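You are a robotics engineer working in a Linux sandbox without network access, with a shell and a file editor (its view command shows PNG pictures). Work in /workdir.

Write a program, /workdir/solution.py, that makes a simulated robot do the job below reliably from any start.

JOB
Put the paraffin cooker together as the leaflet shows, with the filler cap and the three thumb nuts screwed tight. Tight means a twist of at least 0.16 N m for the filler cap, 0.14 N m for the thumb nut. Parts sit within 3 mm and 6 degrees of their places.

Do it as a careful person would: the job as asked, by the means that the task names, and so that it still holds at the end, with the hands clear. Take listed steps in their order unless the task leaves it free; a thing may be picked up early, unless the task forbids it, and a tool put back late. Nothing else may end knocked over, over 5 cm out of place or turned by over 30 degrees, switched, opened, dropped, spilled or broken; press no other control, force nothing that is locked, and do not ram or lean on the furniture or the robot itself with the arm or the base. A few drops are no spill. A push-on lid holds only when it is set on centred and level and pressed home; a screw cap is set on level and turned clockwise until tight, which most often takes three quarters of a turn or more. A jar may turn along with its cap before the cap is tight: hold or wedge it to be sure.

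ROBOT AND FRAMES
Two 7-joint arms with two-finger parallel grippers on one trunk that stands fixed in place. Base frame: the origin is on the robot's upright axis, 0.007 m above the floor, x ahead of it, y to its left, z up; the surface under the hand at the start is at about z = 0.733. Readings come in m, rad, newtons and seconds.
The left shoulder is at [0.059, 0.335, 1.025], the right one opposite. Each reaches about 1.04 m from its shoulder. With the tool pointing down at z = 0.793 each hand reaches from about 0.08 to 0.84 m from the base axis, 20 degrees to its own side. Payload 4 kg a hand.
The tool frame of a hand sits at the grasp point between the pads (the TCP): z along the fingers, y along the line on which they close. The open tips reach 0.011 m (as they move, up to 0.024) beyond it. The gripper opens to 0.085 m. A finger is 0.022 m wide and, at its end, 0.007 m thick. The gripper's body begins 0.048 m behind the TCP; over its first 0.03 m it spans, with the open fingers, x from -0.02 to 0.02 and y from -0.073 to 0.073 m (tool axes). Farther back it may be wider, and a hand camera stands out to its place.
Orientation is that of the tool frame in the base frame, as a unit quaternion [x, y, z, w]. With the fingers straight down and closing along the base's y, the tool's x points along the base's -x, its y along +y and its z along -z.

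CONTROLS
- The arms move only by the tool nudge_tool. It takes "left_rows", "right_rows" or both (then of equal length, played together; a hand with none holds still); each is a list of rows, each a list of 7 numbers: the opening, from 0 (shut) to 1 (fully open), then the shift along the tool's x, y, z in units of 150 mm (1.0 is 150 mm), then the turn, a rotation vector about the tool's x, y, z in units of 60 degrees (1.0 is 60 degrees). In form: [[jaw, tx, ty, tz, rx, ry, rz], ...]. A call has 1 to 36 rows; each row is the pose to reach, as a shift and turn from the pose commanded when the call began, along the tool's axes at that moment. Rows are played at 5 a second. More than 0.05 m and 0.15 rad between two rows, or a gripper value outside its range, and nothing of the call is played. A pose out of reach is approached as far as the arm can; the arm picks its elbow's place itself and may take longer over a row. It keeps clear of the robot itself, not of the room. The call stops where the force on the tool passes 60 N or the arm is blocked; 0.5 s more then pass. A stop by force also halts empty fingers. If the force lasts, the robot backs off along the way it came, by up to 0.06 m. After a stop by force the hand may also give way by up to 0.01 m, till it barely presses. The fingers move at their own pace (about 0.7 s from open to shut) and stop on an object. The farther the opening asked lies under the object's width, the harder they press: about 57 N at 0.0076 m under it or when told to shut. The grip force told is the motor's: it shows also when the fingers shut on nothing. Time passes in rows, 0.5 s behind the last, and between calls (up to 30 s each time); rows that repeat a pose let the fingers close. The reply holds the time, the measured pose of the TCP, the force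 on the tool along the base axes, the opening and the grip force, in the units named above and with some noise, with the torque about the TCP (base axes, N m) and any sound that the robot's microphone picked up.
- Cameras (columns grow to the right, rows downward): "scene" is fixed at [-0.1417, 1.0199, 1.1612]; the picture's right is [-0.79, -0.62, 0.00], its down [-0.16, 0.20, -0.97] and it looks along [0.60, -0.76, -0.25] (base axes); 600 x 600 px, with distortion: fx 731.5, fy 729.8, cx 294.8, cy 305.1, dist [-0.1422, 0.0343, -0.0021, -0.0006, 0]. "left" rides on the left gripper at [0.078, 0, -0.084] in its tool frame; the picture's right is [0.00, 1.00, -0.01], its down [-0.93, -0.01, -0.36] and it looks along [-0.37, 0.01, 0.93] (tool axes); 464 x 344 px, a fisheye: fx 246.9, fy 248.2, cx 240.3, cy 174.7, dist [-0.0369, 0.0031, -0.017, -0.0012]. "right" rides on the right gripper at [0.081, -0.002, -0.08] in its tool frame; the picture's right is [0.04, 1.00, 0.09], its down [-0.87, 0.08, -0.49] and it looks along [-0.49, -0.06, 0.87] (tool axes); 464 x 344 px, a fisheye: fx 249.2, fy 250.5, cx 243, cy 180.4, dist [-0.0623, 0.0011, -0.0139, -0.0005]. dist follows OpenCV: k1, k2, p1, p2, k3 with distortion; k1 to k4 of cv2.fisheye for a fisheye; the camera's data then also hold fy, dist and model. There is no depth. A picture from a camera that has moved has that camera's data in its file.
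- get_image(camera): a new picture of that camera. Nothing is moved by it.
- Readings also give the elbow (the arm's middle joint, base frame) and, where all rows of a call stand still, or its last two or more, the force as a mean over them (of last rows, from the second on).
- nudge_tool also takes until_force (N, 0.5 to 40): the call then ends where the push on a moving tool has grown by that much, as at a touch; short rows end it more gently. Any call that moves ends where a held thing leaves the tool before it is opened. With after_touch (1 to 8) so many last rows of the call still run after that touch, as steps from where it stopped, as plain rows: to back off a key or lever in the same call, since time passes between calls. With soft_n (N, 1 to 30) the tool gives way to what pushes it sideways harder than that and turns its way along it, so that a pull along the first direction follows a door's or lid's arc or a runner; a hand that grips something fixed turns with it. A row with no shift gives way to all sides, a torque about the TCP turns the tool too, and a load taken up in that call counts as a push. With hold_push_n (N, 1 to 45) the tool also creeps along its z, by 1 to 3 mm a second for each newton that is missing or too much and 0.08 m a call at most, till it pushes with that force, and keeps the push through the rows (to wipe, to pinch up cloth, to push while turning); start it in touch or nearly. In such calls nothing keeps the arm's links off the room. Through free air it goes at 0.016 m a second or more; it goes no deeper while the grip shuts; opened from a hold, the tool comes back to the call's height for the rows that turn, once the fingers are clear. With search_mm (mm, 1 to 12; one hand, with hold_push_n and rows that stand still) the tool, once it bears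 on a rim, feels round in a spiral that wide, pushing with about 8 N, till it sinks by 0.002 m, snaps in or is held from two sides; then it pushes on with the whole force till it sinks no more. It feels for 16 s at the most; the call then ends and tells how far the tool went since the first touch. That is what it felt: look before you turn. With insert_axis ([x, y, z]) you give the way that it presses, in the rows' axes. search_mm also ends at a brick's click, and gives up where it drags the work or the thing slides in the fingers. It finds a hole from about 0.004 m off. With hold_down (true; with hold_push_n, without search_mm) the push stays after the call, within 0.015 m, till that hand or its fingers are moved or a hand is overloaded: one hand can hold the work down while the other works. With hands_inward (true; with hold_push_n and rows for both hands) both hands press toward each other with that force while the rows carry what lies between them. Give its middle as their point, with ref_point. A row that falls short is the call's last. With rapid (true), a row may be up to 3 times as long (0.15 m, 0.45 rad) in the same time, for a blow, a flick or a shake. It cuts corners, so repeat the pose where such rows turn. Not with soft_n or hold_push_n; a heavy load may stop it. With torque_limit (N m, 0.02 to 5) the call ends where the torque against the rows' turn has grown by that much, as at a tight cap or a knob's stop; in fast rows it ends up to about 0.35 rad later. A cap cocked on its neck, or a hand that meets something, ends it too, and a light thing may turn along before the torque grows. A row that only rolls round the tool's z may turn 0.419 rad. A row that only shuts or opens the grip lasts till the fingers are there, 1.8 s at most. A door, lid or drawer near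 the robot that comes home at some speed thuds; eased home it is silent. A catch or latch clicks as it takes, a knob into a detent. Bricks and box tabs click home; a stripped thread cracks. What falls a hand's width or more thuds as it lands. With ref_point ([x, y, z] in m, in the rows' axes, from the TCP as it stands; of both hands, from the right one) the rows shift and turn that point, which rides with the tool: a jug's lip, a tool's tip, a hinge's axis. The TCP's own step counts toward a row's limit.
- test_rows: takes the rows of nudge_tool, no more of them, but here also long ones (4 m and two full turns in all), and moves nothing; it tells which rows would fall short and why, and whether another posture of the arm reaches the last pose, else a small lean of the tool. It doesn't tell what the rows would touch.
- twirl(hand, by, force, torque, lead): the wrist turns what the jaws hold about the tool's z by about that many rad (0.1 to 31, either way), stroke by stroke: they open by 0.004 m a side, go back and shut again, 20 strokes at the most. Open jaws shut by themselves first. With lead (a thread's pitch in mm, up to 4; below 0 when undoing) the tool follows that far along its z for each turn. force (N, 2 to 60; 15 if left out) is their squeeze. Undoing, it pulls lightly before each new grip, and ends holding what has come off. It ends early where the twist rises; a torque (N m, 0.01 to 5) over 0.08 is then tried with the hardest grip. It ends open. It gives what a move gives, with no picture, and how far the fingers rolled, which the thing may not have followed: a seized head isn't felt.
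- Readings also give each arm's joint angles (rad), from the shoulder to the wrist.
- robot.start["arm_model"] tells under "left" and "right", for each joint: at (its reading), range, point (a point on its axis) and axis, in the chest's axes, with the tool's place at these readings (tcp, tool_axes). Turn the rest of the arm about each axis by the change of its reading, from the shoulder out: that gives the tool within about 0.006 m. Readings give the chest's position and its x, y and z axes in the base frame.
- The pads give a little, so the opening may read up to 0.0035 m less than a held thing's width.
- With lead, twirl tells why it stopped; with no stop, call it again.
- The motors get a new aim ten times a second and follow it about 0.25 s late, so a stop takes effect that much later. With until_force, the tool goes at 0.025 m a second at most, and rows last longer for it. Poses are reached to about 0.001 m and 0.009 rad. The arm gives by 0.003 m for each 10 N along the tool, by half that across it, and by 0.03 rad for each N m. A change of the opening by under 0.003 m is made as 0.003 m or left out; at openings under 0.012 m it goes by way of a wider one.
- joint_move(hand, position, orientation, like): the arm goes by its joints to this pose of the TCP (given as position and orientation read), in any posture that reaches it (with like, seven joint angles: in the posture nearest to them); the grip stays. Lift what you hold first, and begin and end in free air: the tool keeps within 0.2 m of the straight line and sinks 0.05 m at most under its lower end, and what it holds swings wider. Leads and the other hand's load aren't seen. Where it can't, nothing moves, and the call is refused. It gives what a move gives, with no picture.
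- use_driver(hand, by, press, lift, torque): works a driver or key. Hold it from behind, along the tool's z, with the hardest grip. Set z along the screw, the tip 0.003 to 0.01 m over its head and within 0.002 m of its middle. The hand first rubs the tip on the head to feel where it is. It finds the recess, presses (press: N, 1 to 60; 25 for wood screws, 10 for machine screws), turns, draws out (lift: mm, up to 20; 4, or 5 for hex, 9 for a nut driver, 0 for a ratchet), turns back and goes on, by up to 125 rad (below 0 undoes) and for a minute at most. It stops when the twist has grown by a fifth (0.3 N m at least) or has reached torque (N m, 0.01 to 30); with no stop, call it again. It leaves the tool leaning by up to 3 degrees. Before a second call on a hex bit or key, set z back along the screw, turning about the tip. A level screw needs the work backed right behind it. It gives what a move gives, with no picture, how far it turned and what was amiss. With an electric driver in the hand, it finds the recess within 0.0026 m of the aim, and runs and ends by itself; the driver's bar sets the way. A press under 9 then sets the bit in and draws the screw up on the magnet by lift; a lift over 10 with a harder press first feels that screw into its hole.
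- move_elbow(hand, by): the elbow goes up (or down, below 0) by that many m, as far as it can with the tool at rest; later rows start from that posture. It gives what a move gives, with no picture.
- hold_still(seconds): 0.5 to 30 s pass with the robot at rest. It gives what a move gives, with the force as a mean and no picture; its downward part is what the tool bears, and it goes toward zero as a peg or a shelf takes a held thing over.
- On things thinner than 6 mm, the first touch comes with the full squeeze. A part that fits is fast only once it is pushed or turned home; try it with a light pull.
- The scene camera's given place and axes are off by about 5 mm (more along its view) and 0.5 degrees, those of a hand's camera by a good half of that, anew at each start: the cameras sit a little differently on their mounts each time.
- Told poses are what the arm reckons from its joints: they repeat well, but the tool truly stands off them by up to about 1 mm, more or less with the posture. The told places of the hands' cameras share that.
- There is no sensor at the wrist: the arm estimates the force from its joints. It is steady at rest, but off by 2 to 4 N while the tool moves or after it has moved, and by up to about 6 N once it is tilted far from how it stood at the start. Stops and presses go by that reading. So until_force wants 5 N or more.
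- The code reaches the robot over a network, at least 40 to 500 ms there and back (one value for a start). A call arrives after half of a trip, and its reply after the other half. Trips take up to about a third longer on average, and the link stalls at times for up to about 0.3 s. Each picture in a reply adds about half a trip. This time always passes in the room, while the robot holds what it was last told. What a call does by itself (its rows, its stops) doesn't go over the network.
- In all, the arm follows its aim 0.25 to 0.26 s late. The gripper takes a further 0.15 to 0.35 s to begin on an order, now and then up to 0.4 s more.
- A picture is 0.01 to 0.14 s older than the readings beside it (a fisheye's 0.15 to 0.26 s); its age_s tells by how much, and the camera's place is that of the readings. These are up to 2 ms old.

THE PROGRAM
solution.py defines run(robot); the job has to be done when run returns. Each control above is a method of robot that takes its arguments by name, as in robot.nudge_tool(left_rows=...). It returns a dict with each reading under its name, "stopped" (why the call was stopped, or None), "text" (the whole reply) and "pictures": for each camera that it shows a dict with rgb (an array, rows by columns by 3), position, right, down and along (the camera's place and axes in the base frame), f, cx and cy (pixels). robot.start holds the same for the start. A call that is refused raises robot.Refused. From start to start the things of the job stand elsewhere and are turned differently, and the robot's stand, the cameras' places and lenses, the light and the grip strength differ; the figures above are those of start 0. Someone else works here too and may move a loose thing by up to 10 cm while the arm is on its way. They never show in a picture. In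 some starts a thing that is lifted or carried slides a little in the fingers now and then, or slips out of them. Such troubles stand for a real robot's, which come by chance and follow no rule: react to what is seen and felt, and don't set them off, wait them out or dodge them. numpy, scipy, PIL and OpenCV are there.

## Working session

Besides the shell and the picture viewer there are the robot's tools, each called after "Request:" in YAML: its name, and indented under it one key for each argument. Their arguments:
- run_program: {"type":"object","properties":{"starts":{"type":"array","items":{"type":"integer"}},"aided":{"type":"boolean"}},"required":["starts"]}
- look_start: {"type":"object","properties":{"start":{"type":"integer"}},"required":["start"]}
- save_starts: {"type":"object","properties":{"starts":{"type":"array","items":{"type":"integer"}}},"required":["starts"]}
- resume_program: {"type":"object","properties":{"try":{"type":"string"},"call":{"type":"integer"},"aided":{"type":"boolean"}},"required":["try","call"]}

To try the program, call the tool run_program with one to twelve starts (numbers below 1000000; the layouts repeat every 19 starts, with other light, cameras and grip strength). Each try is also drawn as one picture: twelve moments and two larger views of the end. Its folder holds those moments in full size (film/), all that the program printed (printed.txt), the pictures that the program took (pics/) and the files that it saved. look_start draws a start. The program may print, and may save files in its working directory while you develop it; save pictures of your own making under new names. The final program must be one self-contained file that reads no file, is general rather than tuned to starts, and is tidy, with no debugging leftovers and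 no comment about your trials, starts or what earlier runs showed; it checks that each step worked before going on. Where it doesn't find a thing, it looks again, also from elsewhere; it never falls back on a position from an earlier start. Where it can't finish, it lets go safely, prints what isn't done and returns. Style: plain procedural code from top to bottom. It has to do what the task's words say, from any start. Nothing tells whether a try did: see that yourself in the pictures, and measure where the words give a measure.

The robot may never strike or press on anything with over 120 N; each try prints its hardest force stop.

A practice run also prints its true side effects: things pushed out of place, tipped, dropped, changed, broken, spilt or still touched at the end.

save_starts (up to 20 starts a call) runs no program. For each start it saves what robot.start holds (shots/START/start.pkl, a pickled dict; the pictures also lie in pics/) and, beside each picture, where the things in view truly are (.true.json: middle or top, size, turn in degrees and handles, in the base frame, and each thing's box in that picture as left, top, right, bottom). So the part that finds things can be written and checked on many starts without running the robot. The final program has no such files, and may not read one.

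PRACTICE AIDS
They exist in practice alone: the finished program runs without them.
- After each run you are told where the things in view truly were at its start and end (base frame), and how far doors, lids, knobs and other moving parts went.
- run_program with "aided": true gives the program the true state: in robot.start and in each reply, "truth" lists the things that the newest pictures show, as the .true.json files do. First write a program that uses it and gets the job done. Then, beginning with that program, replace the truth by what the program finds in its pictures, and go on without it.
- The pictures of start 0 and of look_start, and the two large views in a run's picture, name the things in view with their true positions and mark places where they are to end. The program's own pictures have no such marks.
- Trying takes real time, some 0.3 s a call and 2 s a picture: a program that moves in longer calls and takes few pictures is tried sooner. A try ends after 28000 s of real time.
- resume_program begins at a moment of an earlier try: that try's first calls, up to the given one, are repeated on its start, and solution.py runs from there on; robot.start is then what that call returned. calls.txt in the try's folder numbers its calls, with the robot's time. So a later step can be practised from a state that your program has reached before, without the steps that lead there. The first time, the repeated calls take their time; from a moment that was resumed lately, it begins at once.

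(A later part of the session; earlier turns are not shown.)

Request:
run_program:
  starts: [114,116,118,120,121,122,124,126,128,129,130,131]
  aided: true

```text
start 114: the program ran to its end; ended at 1838 s after 899 calls; force stops 0; side effects: none; picture: runs/024_start114/film.png
truly, at the start (base frame, m): paraffin cooker tank middle [0.644, 0.046, 0.814], turned 7.0 degrees; wick middle [0.64, -0.202, 0.752], turned -90.0 degrees; wick middle [0.626, -0.405, 0.752], turned 96.0 degrees; wick middle [0.573, -0.392, 0.752], turned -31.0 degrees; wick middle [0.61, -0.171, 0.752], turned -165.0 degrees; wick middle [0.422, -0.112, 0.752], turned 111.0 degrees; wick middle [0.658, -0.331, 0.752], turned 21.0 degrees; narrow burner sleeve middle [0.48, -0.101, 0.772], turned -88.0 degrees; wide burner sleeve middle [0.878, -0.129, 0.772], turned 108.0 degrees; cooker chimney middle [0.757, -0.386, 0.774], turned -166.0 degrees; flame spreader middle [0.616, -0.25, 0.745], turned -117.0 degrees; pot stand middle [0.607, 0.298, 0.746], turned 171.0 degrees; spacer middle [0.42, 0.342, 0.787], turned -1.0 degrees; spacer middle [0.424, 0.284, 0.787], turned 26.0 degrees; spacer middle [0.459, 0.254, 0.787], turned 61.0 degrees; filler cap middle [0.466, -0.026, 0.74], turned -142.0 degrees
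truly, at the end (base frame, m): paraffin cooker tank middle [0.642, 0.048, 0.814], turned 93.0 degrees; wick middle [0.672, 0.067, 0.813], turned 153.0 degrees; narrow burner sleeve middle [0.642, 0.048, 0.83], turned 25.0 degrees; wide burner sleeve middle [0.641, 0.047, 0.83], turned 160.0 degrees; cooker chimney middle [0.642, 0.048, 0.831], turned -33.0 degrees; flame spreader middle [0.641, 0.048, 0.873], turned 5.0 degrees; pot stand middle [0.643, 0.046, 0.889], turned -147.0 degrees; spacer middle [0.68, 0.122, 0.833], turned 130.0 degrees; spacer middle [0.686, -0.022, 0.833], turned 140.0 degrees; spacer middle [0.559, 0.045, 0.833], turned 113.0 degrees; filler cap middle [0.723, 0.051, 0.798], turned -82.0 degrees; thumb nut middle [0.687, -0.022, 0.89], turned 49.0 degrees; thumb nut middle [0.68, 0.122, 0.89], turned -176.0 degrees; thumb nut middle [0.559, 0.044, 0.89], turned 154.0 degrees

start 116: the program crashed; ended at 318 s after 153 calls; force stops 0; side effects: para tank is still touched; picture: runs/024_start116/film.png
truly, at the start (base frame, m): paraffin cooker tank middle [0.567, -0.024, 0.832], turned -118.0 degrees; wick middle [0.37, -0.136, 0.767], turned 109.0 degrees; wick middle [0.339, -0.359, 0.767], turned 96.0 degrees; wick middle [0.342, -0.272, 0.767], turned -107.0 degrees; wick middle [0.502, -0.163, 0.767], turned 9.0 degrees; wick middle [0.362, -0.193, 0.767], turned -116.0 degrees; wick middle [0.484, -0.283, 0.767], turned -67.0 degrees; narrow burner sleeve middle [0.758, -0.327, 0.788], turned 155.0 degrees; wide burner sleeve middle [0.57, -0.445, 0.788], turned 117.0 degrees; cooker chimney middle [0.774, -0.191, 0.789], turned 64.0 degrees; flame spreader middle [0.651, -0.35, 0.76], turned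 -4.0 degrees; pot stand middle [0.679, 0.405, 0.761], turned -73.0 degrees; spacer middle [0.537, 0.33, 0.803], turned -76.0 degrees; spacer middle [0.542, 0.282, 0.803], turned 82.0 degrees; spacer middle [0.508, 0.264, 0.803], turned -68.0 degrees; filler cap middle [0.387, -0.423, 0.755], turned 20.0 degrees
truly, at the end (base frame, m): paraffin cooker tank middle [0.566, -0.022, 0.832], turned -120.0 degrees; wick middle [0.37, -0.136, 0.767], turned 109.0 degrees; wick middle [0.339, -0.359, 0.767], turned 96.0 degrees; wick middle [0.342, -0.272, 0.767], turned -107.0 degrees; wick middle [0.362, -0.193, 0.767], turned -116.0 degrees; wick middle [0.484, -0.283, 0.767], turned -67.0 degrees; narrow burner sleeve middle [0.758, -0.327, 0.788], turned 155.0 degrees; wide burner sleeve middle [0.57, -0.445, 0.788], turned 117.0 degrees; cooker chimney middle [0.774, -0.191, 0.789], turned 64.0 degrees; flame spreader middle [0.651, -0.35, 0.76], turned -4.0 degrees; pot stand middle [0.679, 0.405, 0.761], turned -73.0 degrees; spacer middle [0.537, 0.33, 0.803], turned -76.0 degrees; spacer middle [0.542, 0.282, 0.803], turned 82.0 degrees; spacer middle [0.508, 0.264, 0.803], turned -68.0 degrees; filler cap middle [0.493, 0.019, 0.815], turned -93.0 degrees; thumb nut middle [0.652, 0.134, 0.754], turned -37.0 degrees
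Traceback (most recent call last):
  File "solution.py", line 1863, in <lambda>
    g=globals()[name]; globals()[name]=lambda *a,**k: f(g,*a,**k)
                                                      ~^^^^^^^^^^
  File "solution.py", line 1913, in _guard
    try: g(_Robot(robot))
         ~^^^^^^^^^^^^^^^
  File "solution.py", line 1814, in run
    assemble(job)
    ~~~~~~~~^^^^^
  File "solution.py", line 1807, in assemble
    persist(job, screw, job.fitted[-1], step)
    ~~~~~~~^^^^^^^^^^^^^^^^^^^^^^^^^^^^^^^^^^
  File "solution.py", line 1786, in persist
    return action(job, *arguments)
  File "solution.py", line 1863, in <lambda>
    g=globals()[name]; globals()[name]=lambda *a,**k: f(g,*a,**k)
                                                      ~^^^^^^^^^^
  File "solution.py", line 1901, in _f
    try: return g(job,*a)
                ~^^^^^^^^
  File "solution.py", line 1660, in screw
    play(job, hand, poses[:reached:3][::-1], rapid=True)
    ~~~~^^^^^^^^^^^^^^^^^^^^^^^^^^^^^^^^^^^^^^^^^^^^^^^^
  File "solution.py", line 1863, in <lambda>
    g=globals()[name]; globals()[name]=lambda *a,**k: f(g,*a,**k)
                                                      ~^^^^^^^^^^
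  File "solution.py", line 1871, in _p
    if not ok or 'survey' not in s: st(job,hand,'/'.join([n for n in s if n!='move'][:2]),'e',((measured(job,hand)-poses[-1])[:3,3]*1e3).round(1),'' if ok else 'SHORT')
                                                                                                                   ~~~~~^^^^
IndexError: list index out of range

start 118: the program crashed; ended at 1809 s after 964 calls; force stops 0; side effects: para post0 is still touched; picture: runs/024_start118/film.png
truly, at the start (base frame, m): paraffin cooker tank middle [0.708, 0.06, 0.817], turned -89.0 degrees; wick middle [0.704, -0.244, 0.752], turned 96.0 degrees; wick middle [0.65, -0.21, 0.752], turned 118.0 degrees; wick middle [0.488, 0.129, 0.752], turned -73.0 degrees; wick middle [0.687, -0.067, 0.752], turned 72.0 degrees; wick middle [0.631, -0.119, 0.752], turned -18.0 degrees; wick middle [0.634, -0.274, 0.752], turned 98.0 degrees; narrow burner sleeve middle [0.537, 0.029, 0.773], turned 96.0 degrees; wide burner sleeve middle [0.818, -0.163, 0.773], turned 127.0 degrees; cooker chimney middle [0.826, -0.392, 0.774], turned -137.0 degrees; flame spreader middle [0.703, -0.356, 0.744], turned -143.0 degrees; pot stand middle [0.648, 0.466, 0.746], turned -156.0 degrees; spacer middle [0.5, 0.408, 0.788], turned -129.0 degrees; spacer middle [0.5, 0.371, 0.788], turned -33.0 degrees; spacer middle [0.509, 0.316, 0.788], turned -118.0 degrees; filler cap middle [0.684, -0.162, 0.739], turned -59.0 degrees
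truly, at the end (base frame, m): paraffin cooker tank middle [0.707, 0.06, 0.817], turned -35.0 degrees; wick middle [0.676, 0.083, 0.815], turned 84.0 degrees; narrow burner sleeve middle [0.707, 0.06, 0.833], turned 80.0 degrees; wide burner sleeve middle [0.707, 0.06, 0.833], turned 152.0 degrees; cooker chimney middle [0.707, 0.06, 0.835], turned -93.0 degrees; flame spreader middle [0.707, 0.061, 0.879], turned -168.0 degrees; pot stand middle [0.704, 0.06, 0.895], turned 85.0 degrees; spacer middle [0.619, 0.068, 0.837], turned -139.0 degrees; spacer middle [0.758, 0.132, 0.836], turned -88.0 degrees; spacer middle [0.743, -0.019, 0.837], turned 126.0 degrees; filler cap middle [0.657, -0.009, 0.8], turned -125.0 degrees; thumb nut middle [0.509, 0.194, 0.75], turned 156.0 degrees; thumb nut middle [0.758, 0.132, 0.896], turned 144.0 degrees; thumb nut middle [0.743, -0.019, 0.898], turned -33.0 degrees; peg board middle [0.514, 0.316, 0.748], turned -91.0 degrees; leaflet middle [0.981, 0.385, 0.864], turned -92.0 degrees
Traceback (most recent call last):
  File "solution.py", line 1863, in <lambda>
    g=globals()[name]; globals()[name]=lambda *a,**k: f(g,*a,**k)
                                                      ~^^^^^^^^^^
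  File "solution.py", line 1913, in _guard
    try: g(_Robot(robot))
         ~^^^^^^^^^^^^^^^
  File "solution.py", line 1814, in run
    assemble(job)
    ~~~~~~~~^^^^^
  File "solution.py", line 1807, in assemble
    persist(job, screw, job.fitted[-1], step)
    ~~~~~~~^^^^^^^^^^^^^^^^^^^^^^^^^^^^^^^^^^
  File "solution.py", line 1786, in persist
    return action(job, *arguments)
  File "solution.py", line 1863, in <lambda>
    g=globals()[name]; globals()[name]=lambda *a,**k: f(g,*a,**k)
                                                      ~^^^^^^^^^^
  File "solution.py", line 1901, in _f
    try: return g(job,*a)
                ~^^^^^^^^
  File "solution.py", line 1660, in screw
    play(job, hand, poses[:reached:3][::-1], rapid=True)
    ~~~~^^^^^^^^^^^^^^^^^^^^^^^^^^^^^^^^^^^^^^^^^^^^^^^^
  File "solution.py", line 1863, in <lambda>
    g=globals()[name]; globals()[name]=lambda *a,**k: f(g,*a,**k)
                                                      ~^^^^^^^^^^
  File "solution.py", line 1871, in _p
    if not ok or 'survey' not in s: st(job,hand,'/'.join([n for n in s if n!='move'][:2]),'e',((measured(job,hand)-poses[-1])[:3,3]*1e3).round(1),'' if ok else 'SHORT')
                                                                                                                   ~~~~~^^^^
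IndexError: list index out of range

start 120: the program crashed; ended at 1468 s after 805 calls; force stops 0; side effects: para post0 is still touched; picture: runs/024_start120/film.png
truly, at the start (base frame, m): paraffin cooker tank middle [0.663, -0.069, 0.829], turned 83.0 degrees; wick middle [0.518, -0.481, 0.762], turned 177.0 degrees; wick middle [0.42, -0.097, 0.762], turned -98.0 degrees; wick middle [0.505, -0.377, 0.762], turned -3.0 degrees; wick middle [0.747, -0.222, 0.762], turned -79.0 degrees; wick middle [0.529, -0.171, 0.762], turned -23.0 degrees; wick middle [0.362, -0.291, 0.762], turned 46.0 degrees; narrow burner sleeve middle [0.521, 0.057, 0.784], turned -53.0 degrees; wide burner sleeve middle [0.597, -0.502, 0.784], turned -31.0 degrees; cooker chimney middle [0.684, -0.314, 0.785], turned -19.0 degrees; flame spreader middle [0.545, -0.286, 0.754], turned -19.0 degrees; pot stand middle [0.708, 0.171, 0.756], turned 91.0 degrees; spacer middle [0.582, 0.392, 0.799], turned -132.0 degrees; spacer middle [0.547, 0.347, 0.799], turned -125.0 degrees; spacer middle [0.542, 0.288, 0.799], turned -136.0 degrees; filler cap middle [0.355, -0.337, 0.749], turned -111.0 degrees
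truly, at the end (base frame, m): paraffin cooker tank middle [0.664, -0.065, 0.829], turned 82.0 degrees; wick middle [0.633, -0.041, 0.827], turned -121.0 degrees; wick middle [0.694, -0.089, 0.827], turned -67.0 degrees; narrow burner sleeve middle [0.663, -0.065, 0.845], turned -71.0 degrees; wide burner sleeve middle [0.663, -0.065, 0.845], turned -18.0 degrees; cooker chimney middle [0.663, -0.064, 0.847], turned -29.0 degrees; flame spreader middle [0.663, -0.064, 0.893], turned -56.0 degrees; pot stand middle [0.66, -0.064, 0.909], turned 82.0 degrees; spacer middle [0.575, -0.053, 0.849], turned 172.0 degrees; spacer middle [0.697, -0.148, 0.849], turned -133.0 degrees; spacer middle [0.719, 0.006, 0.849], turned -153.0 degrees; thumb nut middle [0.609, 0.257, 0.749], turned 62.0 degrees; thumb nut middle [0.719, 0.006, 0.91], turned 59.0 degrees; thumb nut middle [0.615, 0.375, 0.749], turned 28.0 degrees; wick rack middle [0.425, -0.266, 0.754], turned -102.0 degrees; leaflet middle [0.993, 0.114, 0.87], turned -98.0 degrees
Trouble: the spreader is no longer where it was.
Traceback (most recent call last):
  File "solution.py", line 1863, in <lambda>
    g=globals()[name]; globals()[name]=lambda *a,**k: f(g,*a,**k)
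                                                      ~^^^^^^^^^^
  File "solution.py", line 1913, in _guard
    try: g(_Robot(robot))
         ~^^^^^^^^^^^^^^^
  File "solution.py", line 1814, in run
    assemble(job)
    ~~~~~~~~^^^^^
  File "solution.py", line 1807, in assemble
    persist(job, screw, job.fitted[-1], step)
    ~~~~~~~^^^^^^^^^^^^^^^^^^^^^^^^^^^^^^^^^^
  File "solution.py", line 1786, in persist
    return action(job, *arguments)
  File "solution.py", line 1863, in <lambda>
    g=globals()[name]; globals()[name]=lambda *a,**k: f(g,*a,**k)
                                                      ~^^^^^^^^^^
  File "solution.py", line 1901, in _f
    try: return g(job,*a)
                ~^^^^^^^^
  File "solution.py", line 1660, in screw
    play(job, hand, poses[:reached:3][::-1], rapid=True)
    ~~~~^^^^^^^^^^^^^^^^^^^^^^^^^^^^^^^^^^^^^^^^^^^^^^^^
  File "solution.py", line 1863, in <lambda>
    g=globals()[name]; globals()[name]=lambda *a,**k: f(g,*a,**k)
                                                      ~^^^^^^^^^^
  File "solution.py", line 1871, in _p
    if not ok or 'survey' not in s: st(job,hand,'/'.join([n for n in s if n!='move'][:2]),'e',((measured(job,hand)-poses[-1])[:3,3]*1e3).round(1),'' if ok else 'SHORT')
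                                                                                                                   ~~~~~^^^^
IndexError: list index out of range

start 121: the program crashed; ended at 1422 s after 757 calls; force stops 0; side effects: para post2 is still touched; picture: runs/024_start121/film.png
truly, at the start (base frame, m): paraffin cooker tank middle [0.711, -0.043, 0.818], turned -106.0 degrees; wick middle [0.557, -0.359, 0.755], turned -70.0 degrees; wick middle [0.58, -0.192, 0.755], turned 179.0 degrees; wick middle [0.553, -0.003, 0.755], turned 69.0 degrees; wick middle [0.713, -0.416, 0.755], turned 153.0 degrees; wick middle [0.452, -0.51, 0.755], turned -141.0 degrees; wick middle [0.543, -0.178, 0.755], turned 129.0 degrees; narrow burner sleeve middle [0.48, -0.074, 0.775], turned -132.0 degrees; wide burner sleeve middle [0.812, -0.464, 0.775], turned 65.0 degrees; cooker chimney middle [0.795, -0.246, 0.777], turned 168.0 degrees; flame spreader middle [0.672, -0.205, 0.748], turned -59.0 degrees; pot stand middle [0.775, 0.199, 0.749], turned -31.0 degrees; spacer middle [0.568, 0.272, 0.79], turned 0.0 degrees; spacer middle [0.564, 0.229, 0.79], turned 158.0 degrees; spacer middle [0.542, 0.199, 0.79], turned 137.0 degrees; filler cap middle [0.628, -0.271, 0.743], turned 177.0 degrees
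truly, at the end (base frame, m): paraffin cooker tank middle [0.708, -0.044, 0.818], turned 165.0 degrees; wick middle [0.718, -0.079, 0.816], turned 144.0 degrees; wick middle [0.699, -0.009, 0.816], turned 128.0 degrees; narrow burner sleeve middle [0.708, -0.044, 0.833], turned 93.0 degrees; wide burner sleeve middle [0.709, -0.044, 0.833], turned 39.0 degrees; cooker chimney middle [0.709, -0.043, 0.835], turned 135.0 degrees; flame spreader middle [0.708, -0.044, 0.878], turned -144.0 degrees; pot stand middle [0.712, -0.043, 0.893], turned -75.0 degrees; spacer middle [0.79, -0.022, 0.837], turned -79.0 degrees; spacer middle [0.687, -0.125, 0.837], turned 13.0 degrees; spacer middle [0.649, 0.016, 0.837], turned 42.0 degrees; filler cap middle [0.729, 0.036, 0.801], turned -136.0 degrees; thumb nut middle [0.603, 0.323, 0.743], turned -103.0 degrees; thumb nut middle [0.649, 0.016, 0.894], turned -150.0 degrees; thumb nut middle [0.687, -0.125, 0.894], turned -5.0 degrees; peg board middle [0.548, 0.185, 0.752], turned -95.0 degrees
Traceback (most recent call last):
  File "solution.py", line 1863, in <lambda>
    g=globals()[name]; globals()[name]=lambda *a,**k: f(g,*a,**k)
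                                                      ~^^^^^^^^^^
  File "solution.py", line 1913, in _guard
    try: g(_Robot(robot))
         ~^^^^^^^^^^^^^^^
  File "solution.py", line 1814, in run
    assemble(job)
    ~~~~~~~~^^^^^
  File "solution.py", line 1807, in assemble
    persist(job, screw, job.fitted[-1], step)
    ~~~~~~~^^^^^^^^^^^^^^^^^^^^^^^^^^^^^^^^^^
  File "solution.py", line 1786, in persist
    return action(job, *arguments)
  File "solution.py", line 1863, in <lambda>
    g=globals()[name]; globals()[name]=lambda *a,**k: f(g,*a,**k)
                                                      ~^^^^^^^^^^
  File "solution.py", line 1901, in _f
    try: return g(job,*a)
                ~^^^^^^^^
  File "solution.py", line 1660, in screw
    play(job, hand, poses[:reached:3][::-1], rapid=True)
    ~~~~^^^^^^^^^^^^^^^^^^^^^^^^^^^^^^^^^^^^^^^^^^^^^^^^
  File "solution.py", line 1863, in <lambda>
    g=globals()[name]; globals()[name]=lambda *a,**k: f(g,*a,**k)
                                                      ~^^^^^^^^^^
  File "solution.py", line 1871, in _p
    if not ok or 'survey' not in s: st(job,hand,'/'.join([n for n in s if n!='move'][:2]),'e',((measured(job,hand)-poses[-1])[:3,3]*1e3).round(1),'' if ok else 'SHORT')
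                                                                                                                   ~~~~~^^^^
IndexError: list index out of range

start 122: the program crashed; ended at 1178 s after 650 calls; force stops 0; side effects: para post0 is still touched; picture: runs/024_start122/film.png
truly, at the start (base frame, m): paraffin cooker tank middle [0.616, -0.162, 0.835], turned -86.0 degrees; wick middle [0.477, -0.295, 0.768], turned -172.0 degrees; wick middle [0.455, -0.155, 0.768], turned 177.0 degrees; wick middle [0.534, -0.49, 0.768], turned -86.0 degrees; wick middle [0.383, -0.596, 0.768], turned 127.0 degrees; wick middle [0.413, -0.566, 0.768], turned -131.0 degrees; wick middle [0.382, -0.234, 0.768], turned 146.0 degrees; narrow burner sleeve middle [0.789, -0.266, 0.789], turned 177.0 degrees; wide burner sleeve middle [0.639, -0.54, 0.789], turned -75.0 degrees; cooker chimney middle [0.604, -0.368, 0.791], turned 94.0 degrees; flame spreader middle [0.477, -0.434, 0.76], turned -116.0 degrees; pot stand middle [0.731, 0.175, 0.762], turned 86.0 degrees; spacer middle [0.533, 0.237, 0.805], turned 64.0 degrees; spacer middle [0.54, 0.189, 0.805], turned 0.0 degrees; spacer middle [0.518, 0.16, 0.805], turned -162.0 degrees; filler cap middle [0.501, 0.036, 0.767], turned 170.0 degrees
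truly, at the end (base frame, m): paraffin cooker tank middle [0.615, -0.163, 0.835], turned -86.0 degrees; wick middle [0.613, -0.124, 0.832], turned -149.0 degrees; wick middle [0.618, -0.201, 0.832], turned -179.0 degrees; narrow burner sleeve middle [0.615, -0.162, 0.851], turned -149.0 degrees; wide burner sleeve middle [0.615, -0.162, 0.851], turned -61.0 degrees; cooker chimney middle [0.615, -0.163, 0.852], turned 102.0 degrees; flame spreader middle [0.616, -0.162, 0.898], turned -92.0 degrees; pot stand middle [0.614, -0.165, 0.914], turned 154.0 degrees; spacer middle [0.566, -0.089, 0.854], turned 74.0 degrees; spacer middle [0.704, -0.157, 0.854], turned -67.0 degrees; spacer middle [0.575, -0.243, 0.854], turned -178.0 degrees; filler cap middle [0.528, -0.169, 0.817], turned -88.0 degrees; thumb nut middle [0.576, -0.243, 0.915], turned 134.0 degrees; thumb nut middle [0.43, -0.216, 0.755], turned 162.0 degrees; thumb nut middle [0.706, -0.017, 0.755], turned 175.0 degrees; peg board middle [0.533, 0.148, 0.764], turned -98.0 degrees
Traceback (most recent call last):
  File "solution.py", line 1863, in <lambda>
    g=globals()[name]; globals()[name]=lambda *a,**k: f(g,*a,**k)
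                                                      ~^^^^^^^^^^
  File "solution.py", line 1913, in _guard
    try: g(_Robot(robot))
         ~^^^^^^^^^^^^^^^
  File "solution.py", line 1814, in run
    assemble(job)
    ~~~~~~~~^^^^^
  File "solution.py", line 1807, in assemble
    persist(job, screw, job.fitted[-1], step)
    ~~~~~~~^^^^^^^^^^^^^^^^^^^^^^^^^^^^^^^^^^
  File "solution.py", line 1786, in persist
    return action(job, *arguments)
  File "solution.py", line 1863, in <lambda>
    g=globals()[name]; globals()[name]=lambda *a,**k: f(g,*a,**k)
                                                      ~^^^^^^^^^^
  File "solution.py", line 1901, in _f
    try: return g(job,*a)
                ~^^^^^^^^
  File "solution.py", line 1660, in screw
    play(job, hand, poses[:reached:3][::-1], rapid=True)
    ~~~~^^^^^^^^^^^^^^^^^^^^^^^^^^^^^^^^^^^^^^^^^^^^^^^^
  File "solution.py", line 1863, in <lambda>
    g=globals()[name]; globals()[name]=lambda *a,**k: f(g,*a,**k)
                                                      ~^^^^^^^^^^
  File "solution.py", line 1871, in _p
    if not ok or 'survey' not in s: st(job,hand,'/'.join([n for n in s if n!='move'][:2]),'e',((measured(job,hand)-poses[-1])[:3,3]*1e3).round(1),'' if ok else 'SHORT')
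                                                                                                                   ~~~~~^^^^
IndexError: list index out of range

start 124: the program ran to its end; ended at 1579 s after 952 calls; force stops 0; side effects: none; picture: runs/024_start124/film.png
truly, at the start (base frame, m): paraffin cooker tank middle [0.431, 0.076, 0.817], turned -4.0 degrees; wick middle [0.476, -0.06, 0.754], turned -22.0 degrees; wick middle [0.667, -0.046, 0.754], turned 165.0 degrees; wick middle [0.699, -0.231, 0.754], turned -32.0 degrees; wick middle [0.486, -0.162, 0.754], turned 127.0 degrees; wick middle [0.612, 0.071, 0.754], turned -33.0 degrees; wick middle [0.497, -0.291, 0.754], turned 16.0 degrees; narrow burner sleeve middle [0.719, -0.089, 0.774], turned 173.0 degrees; wide burner sleeve middle [0.908, -0.11, 0.774], turned -173.0 degrees; cooker chimney middle [0.736, 0.066, 0.775], turned -92.0 degrees; flame spreader middle [0.576, -0.293, 0.746], turned 70.0 degrees; pot stand middle [0.59, 0.33, 0.748], turned 84.0 degrees; spacer middle [0.425, 0.441, 0.789], turned 46.0 degrees; spacer middle [0.392, 0.436, 0.789], turned -52.0 degrees; spacer middle [0.398, 0.378, 0.789], turned 87.0 degrees; filler cap middle [0.622, -0.063, 0.742], turned -53.0 degrees
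truly, at the end (base frame, m): paraffin cooker tank middle [0.431, 0.075, 0.817], turned -9.0 degrees; wick middle [0.395, 0.08, 0.815], turned 20.0 degrees; wick middle [0.454, 0.104, 0.815], turned 167.0 degrees; wick middle [0.445, 0.041, 0.815], turned -41.0 degrees; narrow burner sleeve middle [0.432, 0.075, 0.832], turned -156.0 degrees; wide burner sleeve middle [0.431, 0.075, 0.832], turned -115.0 degrees; cooker chimney middle [0.432, 0.075, 0.834], turned -59.0 degrees; flame spreader middle [0.431, 0.076, 0.877], turned 121.0 degrees; pot stand middle [0.432, 0.077, 0.892], turned -8.0 degrees; spacer middle [0.444, 0.159, 0.835], turned -37.0 degrees; spacer middle [0.353, 0.043, 0.835], turned -71.0 degrees; spacer middle [0.498, 0.023, 0.835], turned 39.0 degrees; filler cap middle [0.419, -0.007, 0.8], turned 157.0 degrees; thumb nut middle [0.497, 0.022, 0.899], turned -39.0 degrees; thumb nut middle [0.411, 0.257, 0.741], turned -178.0 degrees; thumb nut middle [0.307, 0.42, 0.741], turned 117.0 degrees
Trouble: the nut is no longer where it was.
Trouble: the right arm did not get where it should.
Trouble: the right arm did not get where it should.
Trouble: the right arm did not get where it should.
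Trouble: the right arm did not get where it should.
Trouble: the right arm did not get where it should.
Trouble: the right arm did not get where it should.
Trouble: the right arm did not get where it should.
Trouble: the right arm did not get where it should.
Stopped: trying again did not help. Not done: nut, nut, nut
Trouble: the right arm did not get where it should.
Trouble: the right arm did not get where it should.
Trouble: the right arm did not get where it should.
Trouble: the right arm did not get where it should.
Trouble: the right arm did not get where it should.
Trouble: the right arm did not get where it should.
Trouble: the right arm did not get where it should.
Trouble: the right arm did not get where it should.

start 126: the program crashed; ended at 1413 s after 730 calls; force stops 0; side effects: para post0 is still touched; picture: runs/024_start126/film.png
truly, at the start (base frame, m): paraffin cooker tank middle [0.557, 0.156, 0.831], turned -72.0 degrees; wick middle [0.438, 0.097, 0.766], turned -121.0 degrees; wick middle [0.63, -0.185, 0.766], turned -106.0 degrees; wick middle [0.749, 0.095, 0.766], turned 152.0 degrees; wick middle [0.66, -0.222, 0.766], turned -170.0 degrees; wick middle [0.435, 0.04, 0.766], turned 115.0 degrees; wick middle [0.573, -0.177, 0.766], turned 66.0 degrees; narrow burner sleeve middle [0.556, 0.0, 0.786], turned -40.0 degrees; wide burner sleeve middle [0.927, -0.19, 0.786], turned 71.0 degrees; cooker chimney middle [0.73, -0.03, 0.788], turned -85.0 degrees; flame spreader middle [0.795, -0.121, 0.758], turned -177.0 degrees; pot stand middle [0.57, 0.465, 0.759], turned -149.0 degrees; spacer middle [0.348, 0.51, 0.801], turned -97.0 degrees; spacer middle [0.376, 0.462, 0.801], turned 14.0 degrees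; spacer middle [0.398, 0.407, 0.801], turned 118.0 degrees; filler cap middle [0.45, -0.202, 0.753], turned 28.0 degrees
truly, at the end (base frame, m): paraffin cooker tank middle [0.554, 0.157, 0.831], turned -75.0 degrees; wick middle [0.545, 0.193, 0.829], turned 9.0 degrees; wick middle [0.564, 0.12, 0.829], turned -125.0 degrees; narrow burner sleeve middle [0.554, 0.157, 0.847], turned -45.0 degrees; wide burner sleeve middle [0.554, 0.157, 0.847], turned 148.0 degrees; cooker chimney middle [0.554, 0.157, 0.848], turned -51.0 degrees; flame spreader middle [0.555, 0.157, 0.893], turned -162.0 degrees; pot stand middle [0.553, 0.154, 0.909], turned 165.0 degrees; spacer middle [0.492, 0.219, 0.85], turned -150.0 degrees; spacer middle [0.639, 0.179, 0.85], turned 18.0 degrees; spacer middle [0.531, 0.072, 0.85], turned 21.0 degrees; filler cap middle [0.471, 0.135, 0.813], turned -159.0 degrees; thumb nut middle [0.531, 0.072, 0.91], turned -6.0 degrees; thumb nut middle [0.395, 0.127, 0.752], turned -92.0 degrees; peg board middle [0.383, 0.396, 0.762], turned -71.0 degrees; wick rack middle [0.496, -0.13, 0.758], turned -77.0 degrees
Trouble: the stand is no longer where it was.
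Traceback (most recent call last):
  File "solution.py", line 1863, in <lambda>
    g=globals()[name]; globals()[name]=lambda *a,**k: f(g,*a,**k)
                                                      ~^^^^^^^^^^
  File "solution.py", line 1913, in _guard
    try: g(_Robot(robot))
         ~^^^^^^^^^^^^^^^
  File "solution.py", line 1814, in run
    assemble(job)
    ~~~~~~~~^^^^^
  File "solution.py", line 1807, in assemble
    persist(job, screw, job.fitted[-1], step)
    ~~~~~~~^^^^^^^^^^^^^^^^^^^^^^^^^^^^^^^^^^
  File "solution.py", line 1786, in persist
    return action(job, *arguments)
  File "solution.py", line 1863, in <lambda>
    g=globals()[name]; globals()[name]=lambda *a,**k: f(g,*a,**k)
                                                      ~^^^^^^^^^^
  File "solution.py", line 1901, in _f
    try: return g(job,*a)
                ~^^^^^^^^
  File "solution.py", line 1660, in screw
    play(job, hand, poses[:reached:3][::-1], rapid=True)
    ~~~~^^^^^^^^^^^^^^^^^^^^^^^^^^^^^^^^^^^^^^^^^^^^^^^^
  File "solution.py", line 1863, in <lambda>
    g=globals()[name]; globals()[name]=lambda *a,**k: f(g,*a,**k)
                                                      ~^^^^^^^^^^
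  File "solution.py", line 1871, in _p
    if not ok or 'survey' not in s: st(job,hand,'/'.join([n for n in s if n!='move'][:2]),'e',((measured(job,hand)-poses[-1])[:3,3]*1e3).round(1),'' if ok else 'SHORT')
                                                                                                                   ~~~~~^^^^
IndexError: list index out of range

start 128: the simulator could not run this start; take another

start 129: the program crashed; ended at 2749 s after 1364 calls; force stops 0; side effects: para post2 is still touched; picture: runs/024_start129/film.png
truly, at the start (base frame, m): paraffin cooker tank middle [0.611, -0.024, 0.826], turned -91.0 degrees; wick middle [0.553, -0.351, 0.762], turned -170.0 degrees; wick middle [0.488, -0.327, 0.762], turned -90.0 degrees; wick middle [0.442, -0.321, 0.762], turned -31.0 degrees; wick middle [0.658, -0.345, 0.762], turned -110.0 degrees; wick middle [0.519, -0.335, 0.762], turned 104.0 degrees; wick middle [0.386, -0.075, 0.762], turned -141.0 degrees; narrow burner sleeve middle [0.498, -0.217, 0.783], turned -55.0 degrees; wide burner sleeve middle [0.635, -0.413, 0.783], turned -96.0 degrees; cooker chimney middle [0.621, -0.262, 0.784], turned 85.0 degrees; flame spreader middle [0.386, -0.476, 0.755], turned 166.0 degrees; pot stand middle [0.718, 0.324, 0.756], turned 4.0 degrees; spacer middle [0.534, 0.366, 0.798], turned -42.0 degrees; spacer middle [0.528, 0.334, 0.798], turned 48.0 degrees; spacer middle [0.503, 0.318, 0.798], turned -81.0 degrees; filler cap middle [0.738, -0.334, 0.75], turned 93.0 degrees
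truly, at the end (base frame, m): paraffin cooker tank middle [0.611, -0.022, 0.826], turned -121.0 degrees; wick middle [0.648, -0.023, 0.824], turned -171.0 degrees; wick middle [0.592, 0.01, 0.824], turned 34.0 degrees; narrow burner sleeve middle [0.61, -0.022, 0.842], turned -37.0 degrees; wide burner sleeve middle [0.61, -0.022, 0.842], turned -127.0 degrees; cooker chimney middle [0.611, -0.022, 0.844], turned 93.0 degrees; flame spreader middle [0.611, -0.022, 0.888], turned -144.0 degrees; pot stand middle [0.611, -0.02, 0.903], turned -1.0 degrees; spacer middle [0.612, 0.064, 0.845], turned -101.0 degrees; spacer middle [0.535, -0.065, 0.845], turned -112.0 degrees; filler cap middle [0.538, 0.021, 0.809], turned -136.0 degrees; thumb nut middle [0.536, -0.064, 0.904], turned -74.0 degrees; thumb nut middle [0.612, 0.064, 0.904], turned 100.0 degrees; thumb nut middle [0.685, -0.066, 0.904], turned -59.0 degrees; wick rack middle [0.402, -0.27, 0.755], turned -100.0 degrees; peg board middle [0.5, 0.281, 0.758], turned -106.0 degrees
Trouble: no hand gets at the wick as it lay.
Trouble: no hand gets at the wick as it lay.
Trouble: no hand gets at the wick as it lay.
Trouble: no hand gets at the wick as it lay.
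Trouble: no hand gets at the wick as it lay.
Traceback (most recent call last):
  File "solution.py", line 1863, in <lambda>
    g=globals()[name]; globals()[name]=lambda *a,**k: f(g,*a,**k)
                                                      ~^^^^^^^^^^
  File "solution.py", line 1913, in _guard
    try: g(_Robot(robot))
         ~^^^^^^^^^^^^^^^
  File "solution.py", line 1814, in run
    assemble(job)
    ~~~~~~~~^^^^^
  File "solution.py", line 1807, in assemble
    persist(job, screw, job.fitted[-1], step)
    ~~~~~~~^^^^^^^^^^^^^^^^^^^^^^^^^^^^^^^^^^
  File "solution.py", line 1786, in persist
    return action(job, *arguments)
  File "solution.py", line 1863, in <lambda>
    g=globals()[name]; globals()[name]=lambda *a,**k: f(g,*a,**k)
                                                      ~^^^^^^^^^^
  File "solution.py", line 1901, in _f
    try: return g(job,*a)
                ~^^^^^^^^
  File "solution.py", line 1660, in screw
    play(job, hand, poses[:reached:3][::-1], rapid=True)
    ~~~~^^^^^^^^^^^^^^^^^^^^^^^^^^^^^^^^^^^^^^^^^^^^^^^^
  File "solution.py", line 1863, in <lambda>
    g=globals()[name]; globals()[name]=lambda *a,**k: f(g,*a,**k)
                                                      ~^^^^^^^^^^
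  File "solution.py", line 1871, in _p
    if not ok or 'survey' not in s: st(job,hand,'/'.join([n for n in s if n!='move'][:2]),'e',((measured(job,hand)-poses[-1])[:3,3]*1e3).round(1),'' if ok else 'SHORT')
                                                                                                                   ~~~~~^^^^
IndexError: list index out of range

start 130: the program crashed; ended at 2526 s after 1201 calls; force stops 0; side effects: para post1 is still touched; picture: runs/024_start130/film.png
truly, at the start (base frame, m): paraffin cooker tank middle [0.66, 0.018, 0.83], turned -12.0 degrees; wick middle [0.51, 0.077, 0.763], turned 77.0 degrees; wick middle [0.503, -0.041, 0.763], turned -162.0 degrees; wick middle [0.605, -0.262, 0.763], turned -33.0 degrees; wick middle [0.683, -0.367, 0.763], turned -178.0 degrees; wick middle [0.73, -0.277, 0.763], turned -75.0 degrees; wick middle [0.697, -0.405, 0.763], turned 14.0 degrees; narrow burner sleeve middle [0.829, 0.071, 0.784], turned -155.0 degrees; wide burner sleeve middle [0.783, -0.385, 0.784], turned -84.0 degrees; cooker chimney middle [0.865, -0.088, 0.786], turned 91.0 degrees; flame spreader middle [0.645, -0.153, 0.755], turned -5.0 degrees; pot stand middle [0.725, 0.42, 0.756], turned -9.0 degrees; spacer middle [0.535, 0.42, 0.8], turned -63.0 degrees; spacer middle [0.525, 0.376, 0.8], turned 45.0 degrees; spacer middle [0.502, 0.334, 0.8], turned -64.0 degrees; filler cap middle [0.844, -0.235, 0.75], turned -161.0 degrees
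truly, at the end (base frame, m): paraffin cooker tank middle [0.663, 0.037, 0.83], turned -7.0 degrees; wick middle [0.686, 0.068, 0.828], turned 40.0 degrees; wick middle [0.678, 0.001, 0.828], turned 0.0 degrees; narrow burner sleeve middle [0.663, 0.037, 0.846], turned 179.0 degrees; wide burner sleeve middle [0.663, 0.037, 0.846], turned -60.0 degrees; cooker chimney middle [0.664, 0.036, 0.848], turned 105.0 degrees; flame spreader middle [0.664, 0.037, 0.893], turned -22.0 degrees; pot stand middle [0.665, 0.035, 0.91], turned -127.0 degrees; spacer middle [0.58, 0.002, 0.85], turned -84.0 degrees; spacer middle [0.674, 0.126, 0.85], turned -91.0 degrees; spacer middle [0.735, -0.017, 0.85], turned 180.0 degrees; filler cap middle [0.652, -0.05, 0.812], turned 103.0 degrees; thumb nut middle [0.673, 0.126, 0.911], turned -39.0 degrees; thumb nut middle [0.734, -0.017, 0.911], turned 165.0 degrees; thumb nut middle [0.58, 0.001, 0.911], turned -138.0 degrees; peg board middle [0.512, 0.33, 0.759], turned -94.0 degrees
Trouble: the wick slipped out of the fingers.
Trouble: the stand slipped out of the fingers.
Trouble: the fingers did not close on the nut.
Traceback (most recent call last):
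  File "solution.py", line 1863, in <lambda>
    g=globals()[name]; globals()[name]=lambda *a,**k: f(g,*a,**k)
                                                      ~^^^^^^^^^^
  File "solution.py", line 1913, in _guard
    try: g(_Robot(robot))
         ~^^^^^^^^^^^^^^^
  File "solution.py", line 1814, in run
    assemble(job)
    ~~~~~~~~^^^^^
  File "solution.py", line 1807, in assemble
    persist(job, screw, job.fitted[-1], step)
    ~~~~~~~^^^^^^^^^^^^^^^^^^^^^^^^^^^^^^^^^^
  File "solution.py", line 1786, in persist
    return action(job, *arguments)
  File "solution.py", line 1863, in <lambda>
    g=globals()[name]; globals()[name]=lambda *a,**k: f(g,*a,**k)
                                                      ~^^^^^^^^^^
  File "solution.py", line 1901, in _f
    try: return g(job,*a)
                ~^^^^^^^^
  File "solution.py", line 1660, in screw
    play(job, hand, poses[:reached:3][::-1], rapid=True)
    ~~~~^^^^^^^^^^^^^^^^^^^^^^^^^^^^^^^^^^^^^^^^^^^^^^^^
  File "solution.py", line 1863, in <lambda>
    g=globals()[name]; globals()[name]=lambda *a,**k: f(g,*a,**k)
                                                      ~^^^^^^^^^^
  File "solution.py", line 1871, in _p
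    if not ok or 'survey' not in s: st(job,hand,'/'.join([n for n in s if n!='move'][:2]),'e',((measured(job,hand)-poses[-1])[:3,3]*1e3).round(1),'' if ok else 'SHORT')
                                                                                                                   ~~~~~^^^^
IndexError: list index out of range

start 131: the program crashed; ended at 1910 s after 996 calls; force stops 0; side effects: para post0 is still touched; picture: runs/024_start131/film.png
truly, at the start (base frame, m): paraffin cooker tank middle [0.572, 0.072, 0.836], turned 22.0 degrees; wick middle [0.564, -0.23, 0.769], turned -125.0 degrees; wick middle [0.539, -0.158, 0.769], turned -112.0 degrees; wick middle [0.605, -0.259, 0.769], turned 158.0 degrees; wick middle [0.421, 0.156, 0.769], turned 56.0 degrees; wick middle [0.41, -0.158, 0.776], turned 88.0 degrees; wick middle [0.524, -0.32, 0.769], turned -130.0 degrees; narrow burner sleeve middle [0.596, -0.147, 0.79], turned 82.0 degrees; wide burner sleeve middle [0.671, -0.291, 0.79], turned -82.0 degrees; cooker chimney middle [0.74, -0.119, 0.792], turned -114.0 degrees; flame spreader middle [0.688, -0.463, 0.761], turned 8.0 degrees; pot stand middle [0.55, 0.333, 0.762], turned -84.0 degrees; spacer middle [0.387, 0.454, 0.806], turned 19.0 degrees; spacer middle [0.383, 0.412, 0.806], turned -62.0 degrees; spacer middle [0.397, 0.376, 0.806], turned -133.0 degrees; filler cap middle [0.486, -0.1, 0.756], turned 30.0 degrees
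truly, at the end (base frame, m): paraffin cooker tank middle [0.572, 0.067, 0.836], turned 22.0 degrees; wick middle [0.603, 0.043, 0.834], turned -141.0 degrees; wick middle [0.542, 0.091, 0.834], turned 161.0 degrees; wick middle [0.578, 0.106, 0.834], turned -88.0 degrees; narrow burner sleeve middle [0.572, 0.067, 0.852], turned 104.0 degrees; wide burner sleeve middle [0.572, 0.066, 0.852], turned -20.0 degrees; cooker chimney middle [0.572, 0.067, 0.854], turned -62.0 degrees; flame spreader middle [0.573, 0.067, 0.899], turned 60.0 degrees; pot stand middle [0.576, 0.066, 0.916], turned -98.0 degrees; spacer middle [0.517, -0.004, 0.855], turned -139.0 degrees; spacer middle [0.662, 0.054, 0.855], turned -9.0 degrees; spacer middle [0.539, 0.15, 0.855], turned -177.0 degrees; filler cap middle [0.484, 0.079, 0.818], turned -4.0 degrees; thumb nut middle [0.661, 0.054, 0.917], turned 31.0 degrees; thumb nut middle [0.517, -0.004, 0.917], turned -36.0 degrees; thumb nut middle [0.336, 0.363, 0.755], turned -58.0 degrees
Trouble: the right arm did not get where it should.
Trouble: the chimney slipped out of the fingers.
Traceback (most recent call last):
  File "solution.py", line 1863, in <lambda>
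    g=globals()[name]; globals()[name]=lambda *a,**k: f(g,*a,**k)
                                                      ~^^^^^^^^^^
  File "solution.py", line 1913, in _guard
    try: g(_Robot(robot))
         ~^^^^^^^^^^^^^^^
  File "solution.py", line 1814, in run
    assemble(job)
    ~~~~~~~~^^^^^
  File "solution.py", line 1807, in assemble
    persist(job, screw, job.fitted[-1], step)
    ~~~~~~~^^^^^^^^^^^^^^^^^^^^^^^^^^^^^^^^^^
  File "solution.py", line 1786, in persist
    return action(job, *arguments)
  File "solution.py", line 1863, in <lambda>
    g=globals()[name]; globals()[name]=lambda *a,**k: f(g,*a,**k)
                                                      ~^^^^^^^^^^
  File "solution.py", line 1901, in _f
    try: return g(job,*a)
                ~^^^^^^^^
  File "solution.py", line 1660, in screw
    play(job, hand, poses[:reached:3][::-1], rapid=True)
    ~~~~^^^^^^^^^^^^^^^^^^^^^^^^^^^^^^^^^^^^^^^^^^^^^^^^
  File "solution.py", line 1863, in <lambda>
    g=globals()[name]; globals()[name]=lambda *a,**k: f(g,*a,**k)
                                                      ~^^^^^^^^^^
  File "solution.py", line 1871, in _p
    if not ok or 'survey' not in s: st(job,hand,'/'.join([n for n in s if n!='move'][:2]),'e',((measured(job,hand)-poses[-1])[:3,3]*1e3).round(1),'' if ok else 'SHORT')
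                                                                                                                   ~~~~~^^^^
IndexError: list index out of range
```

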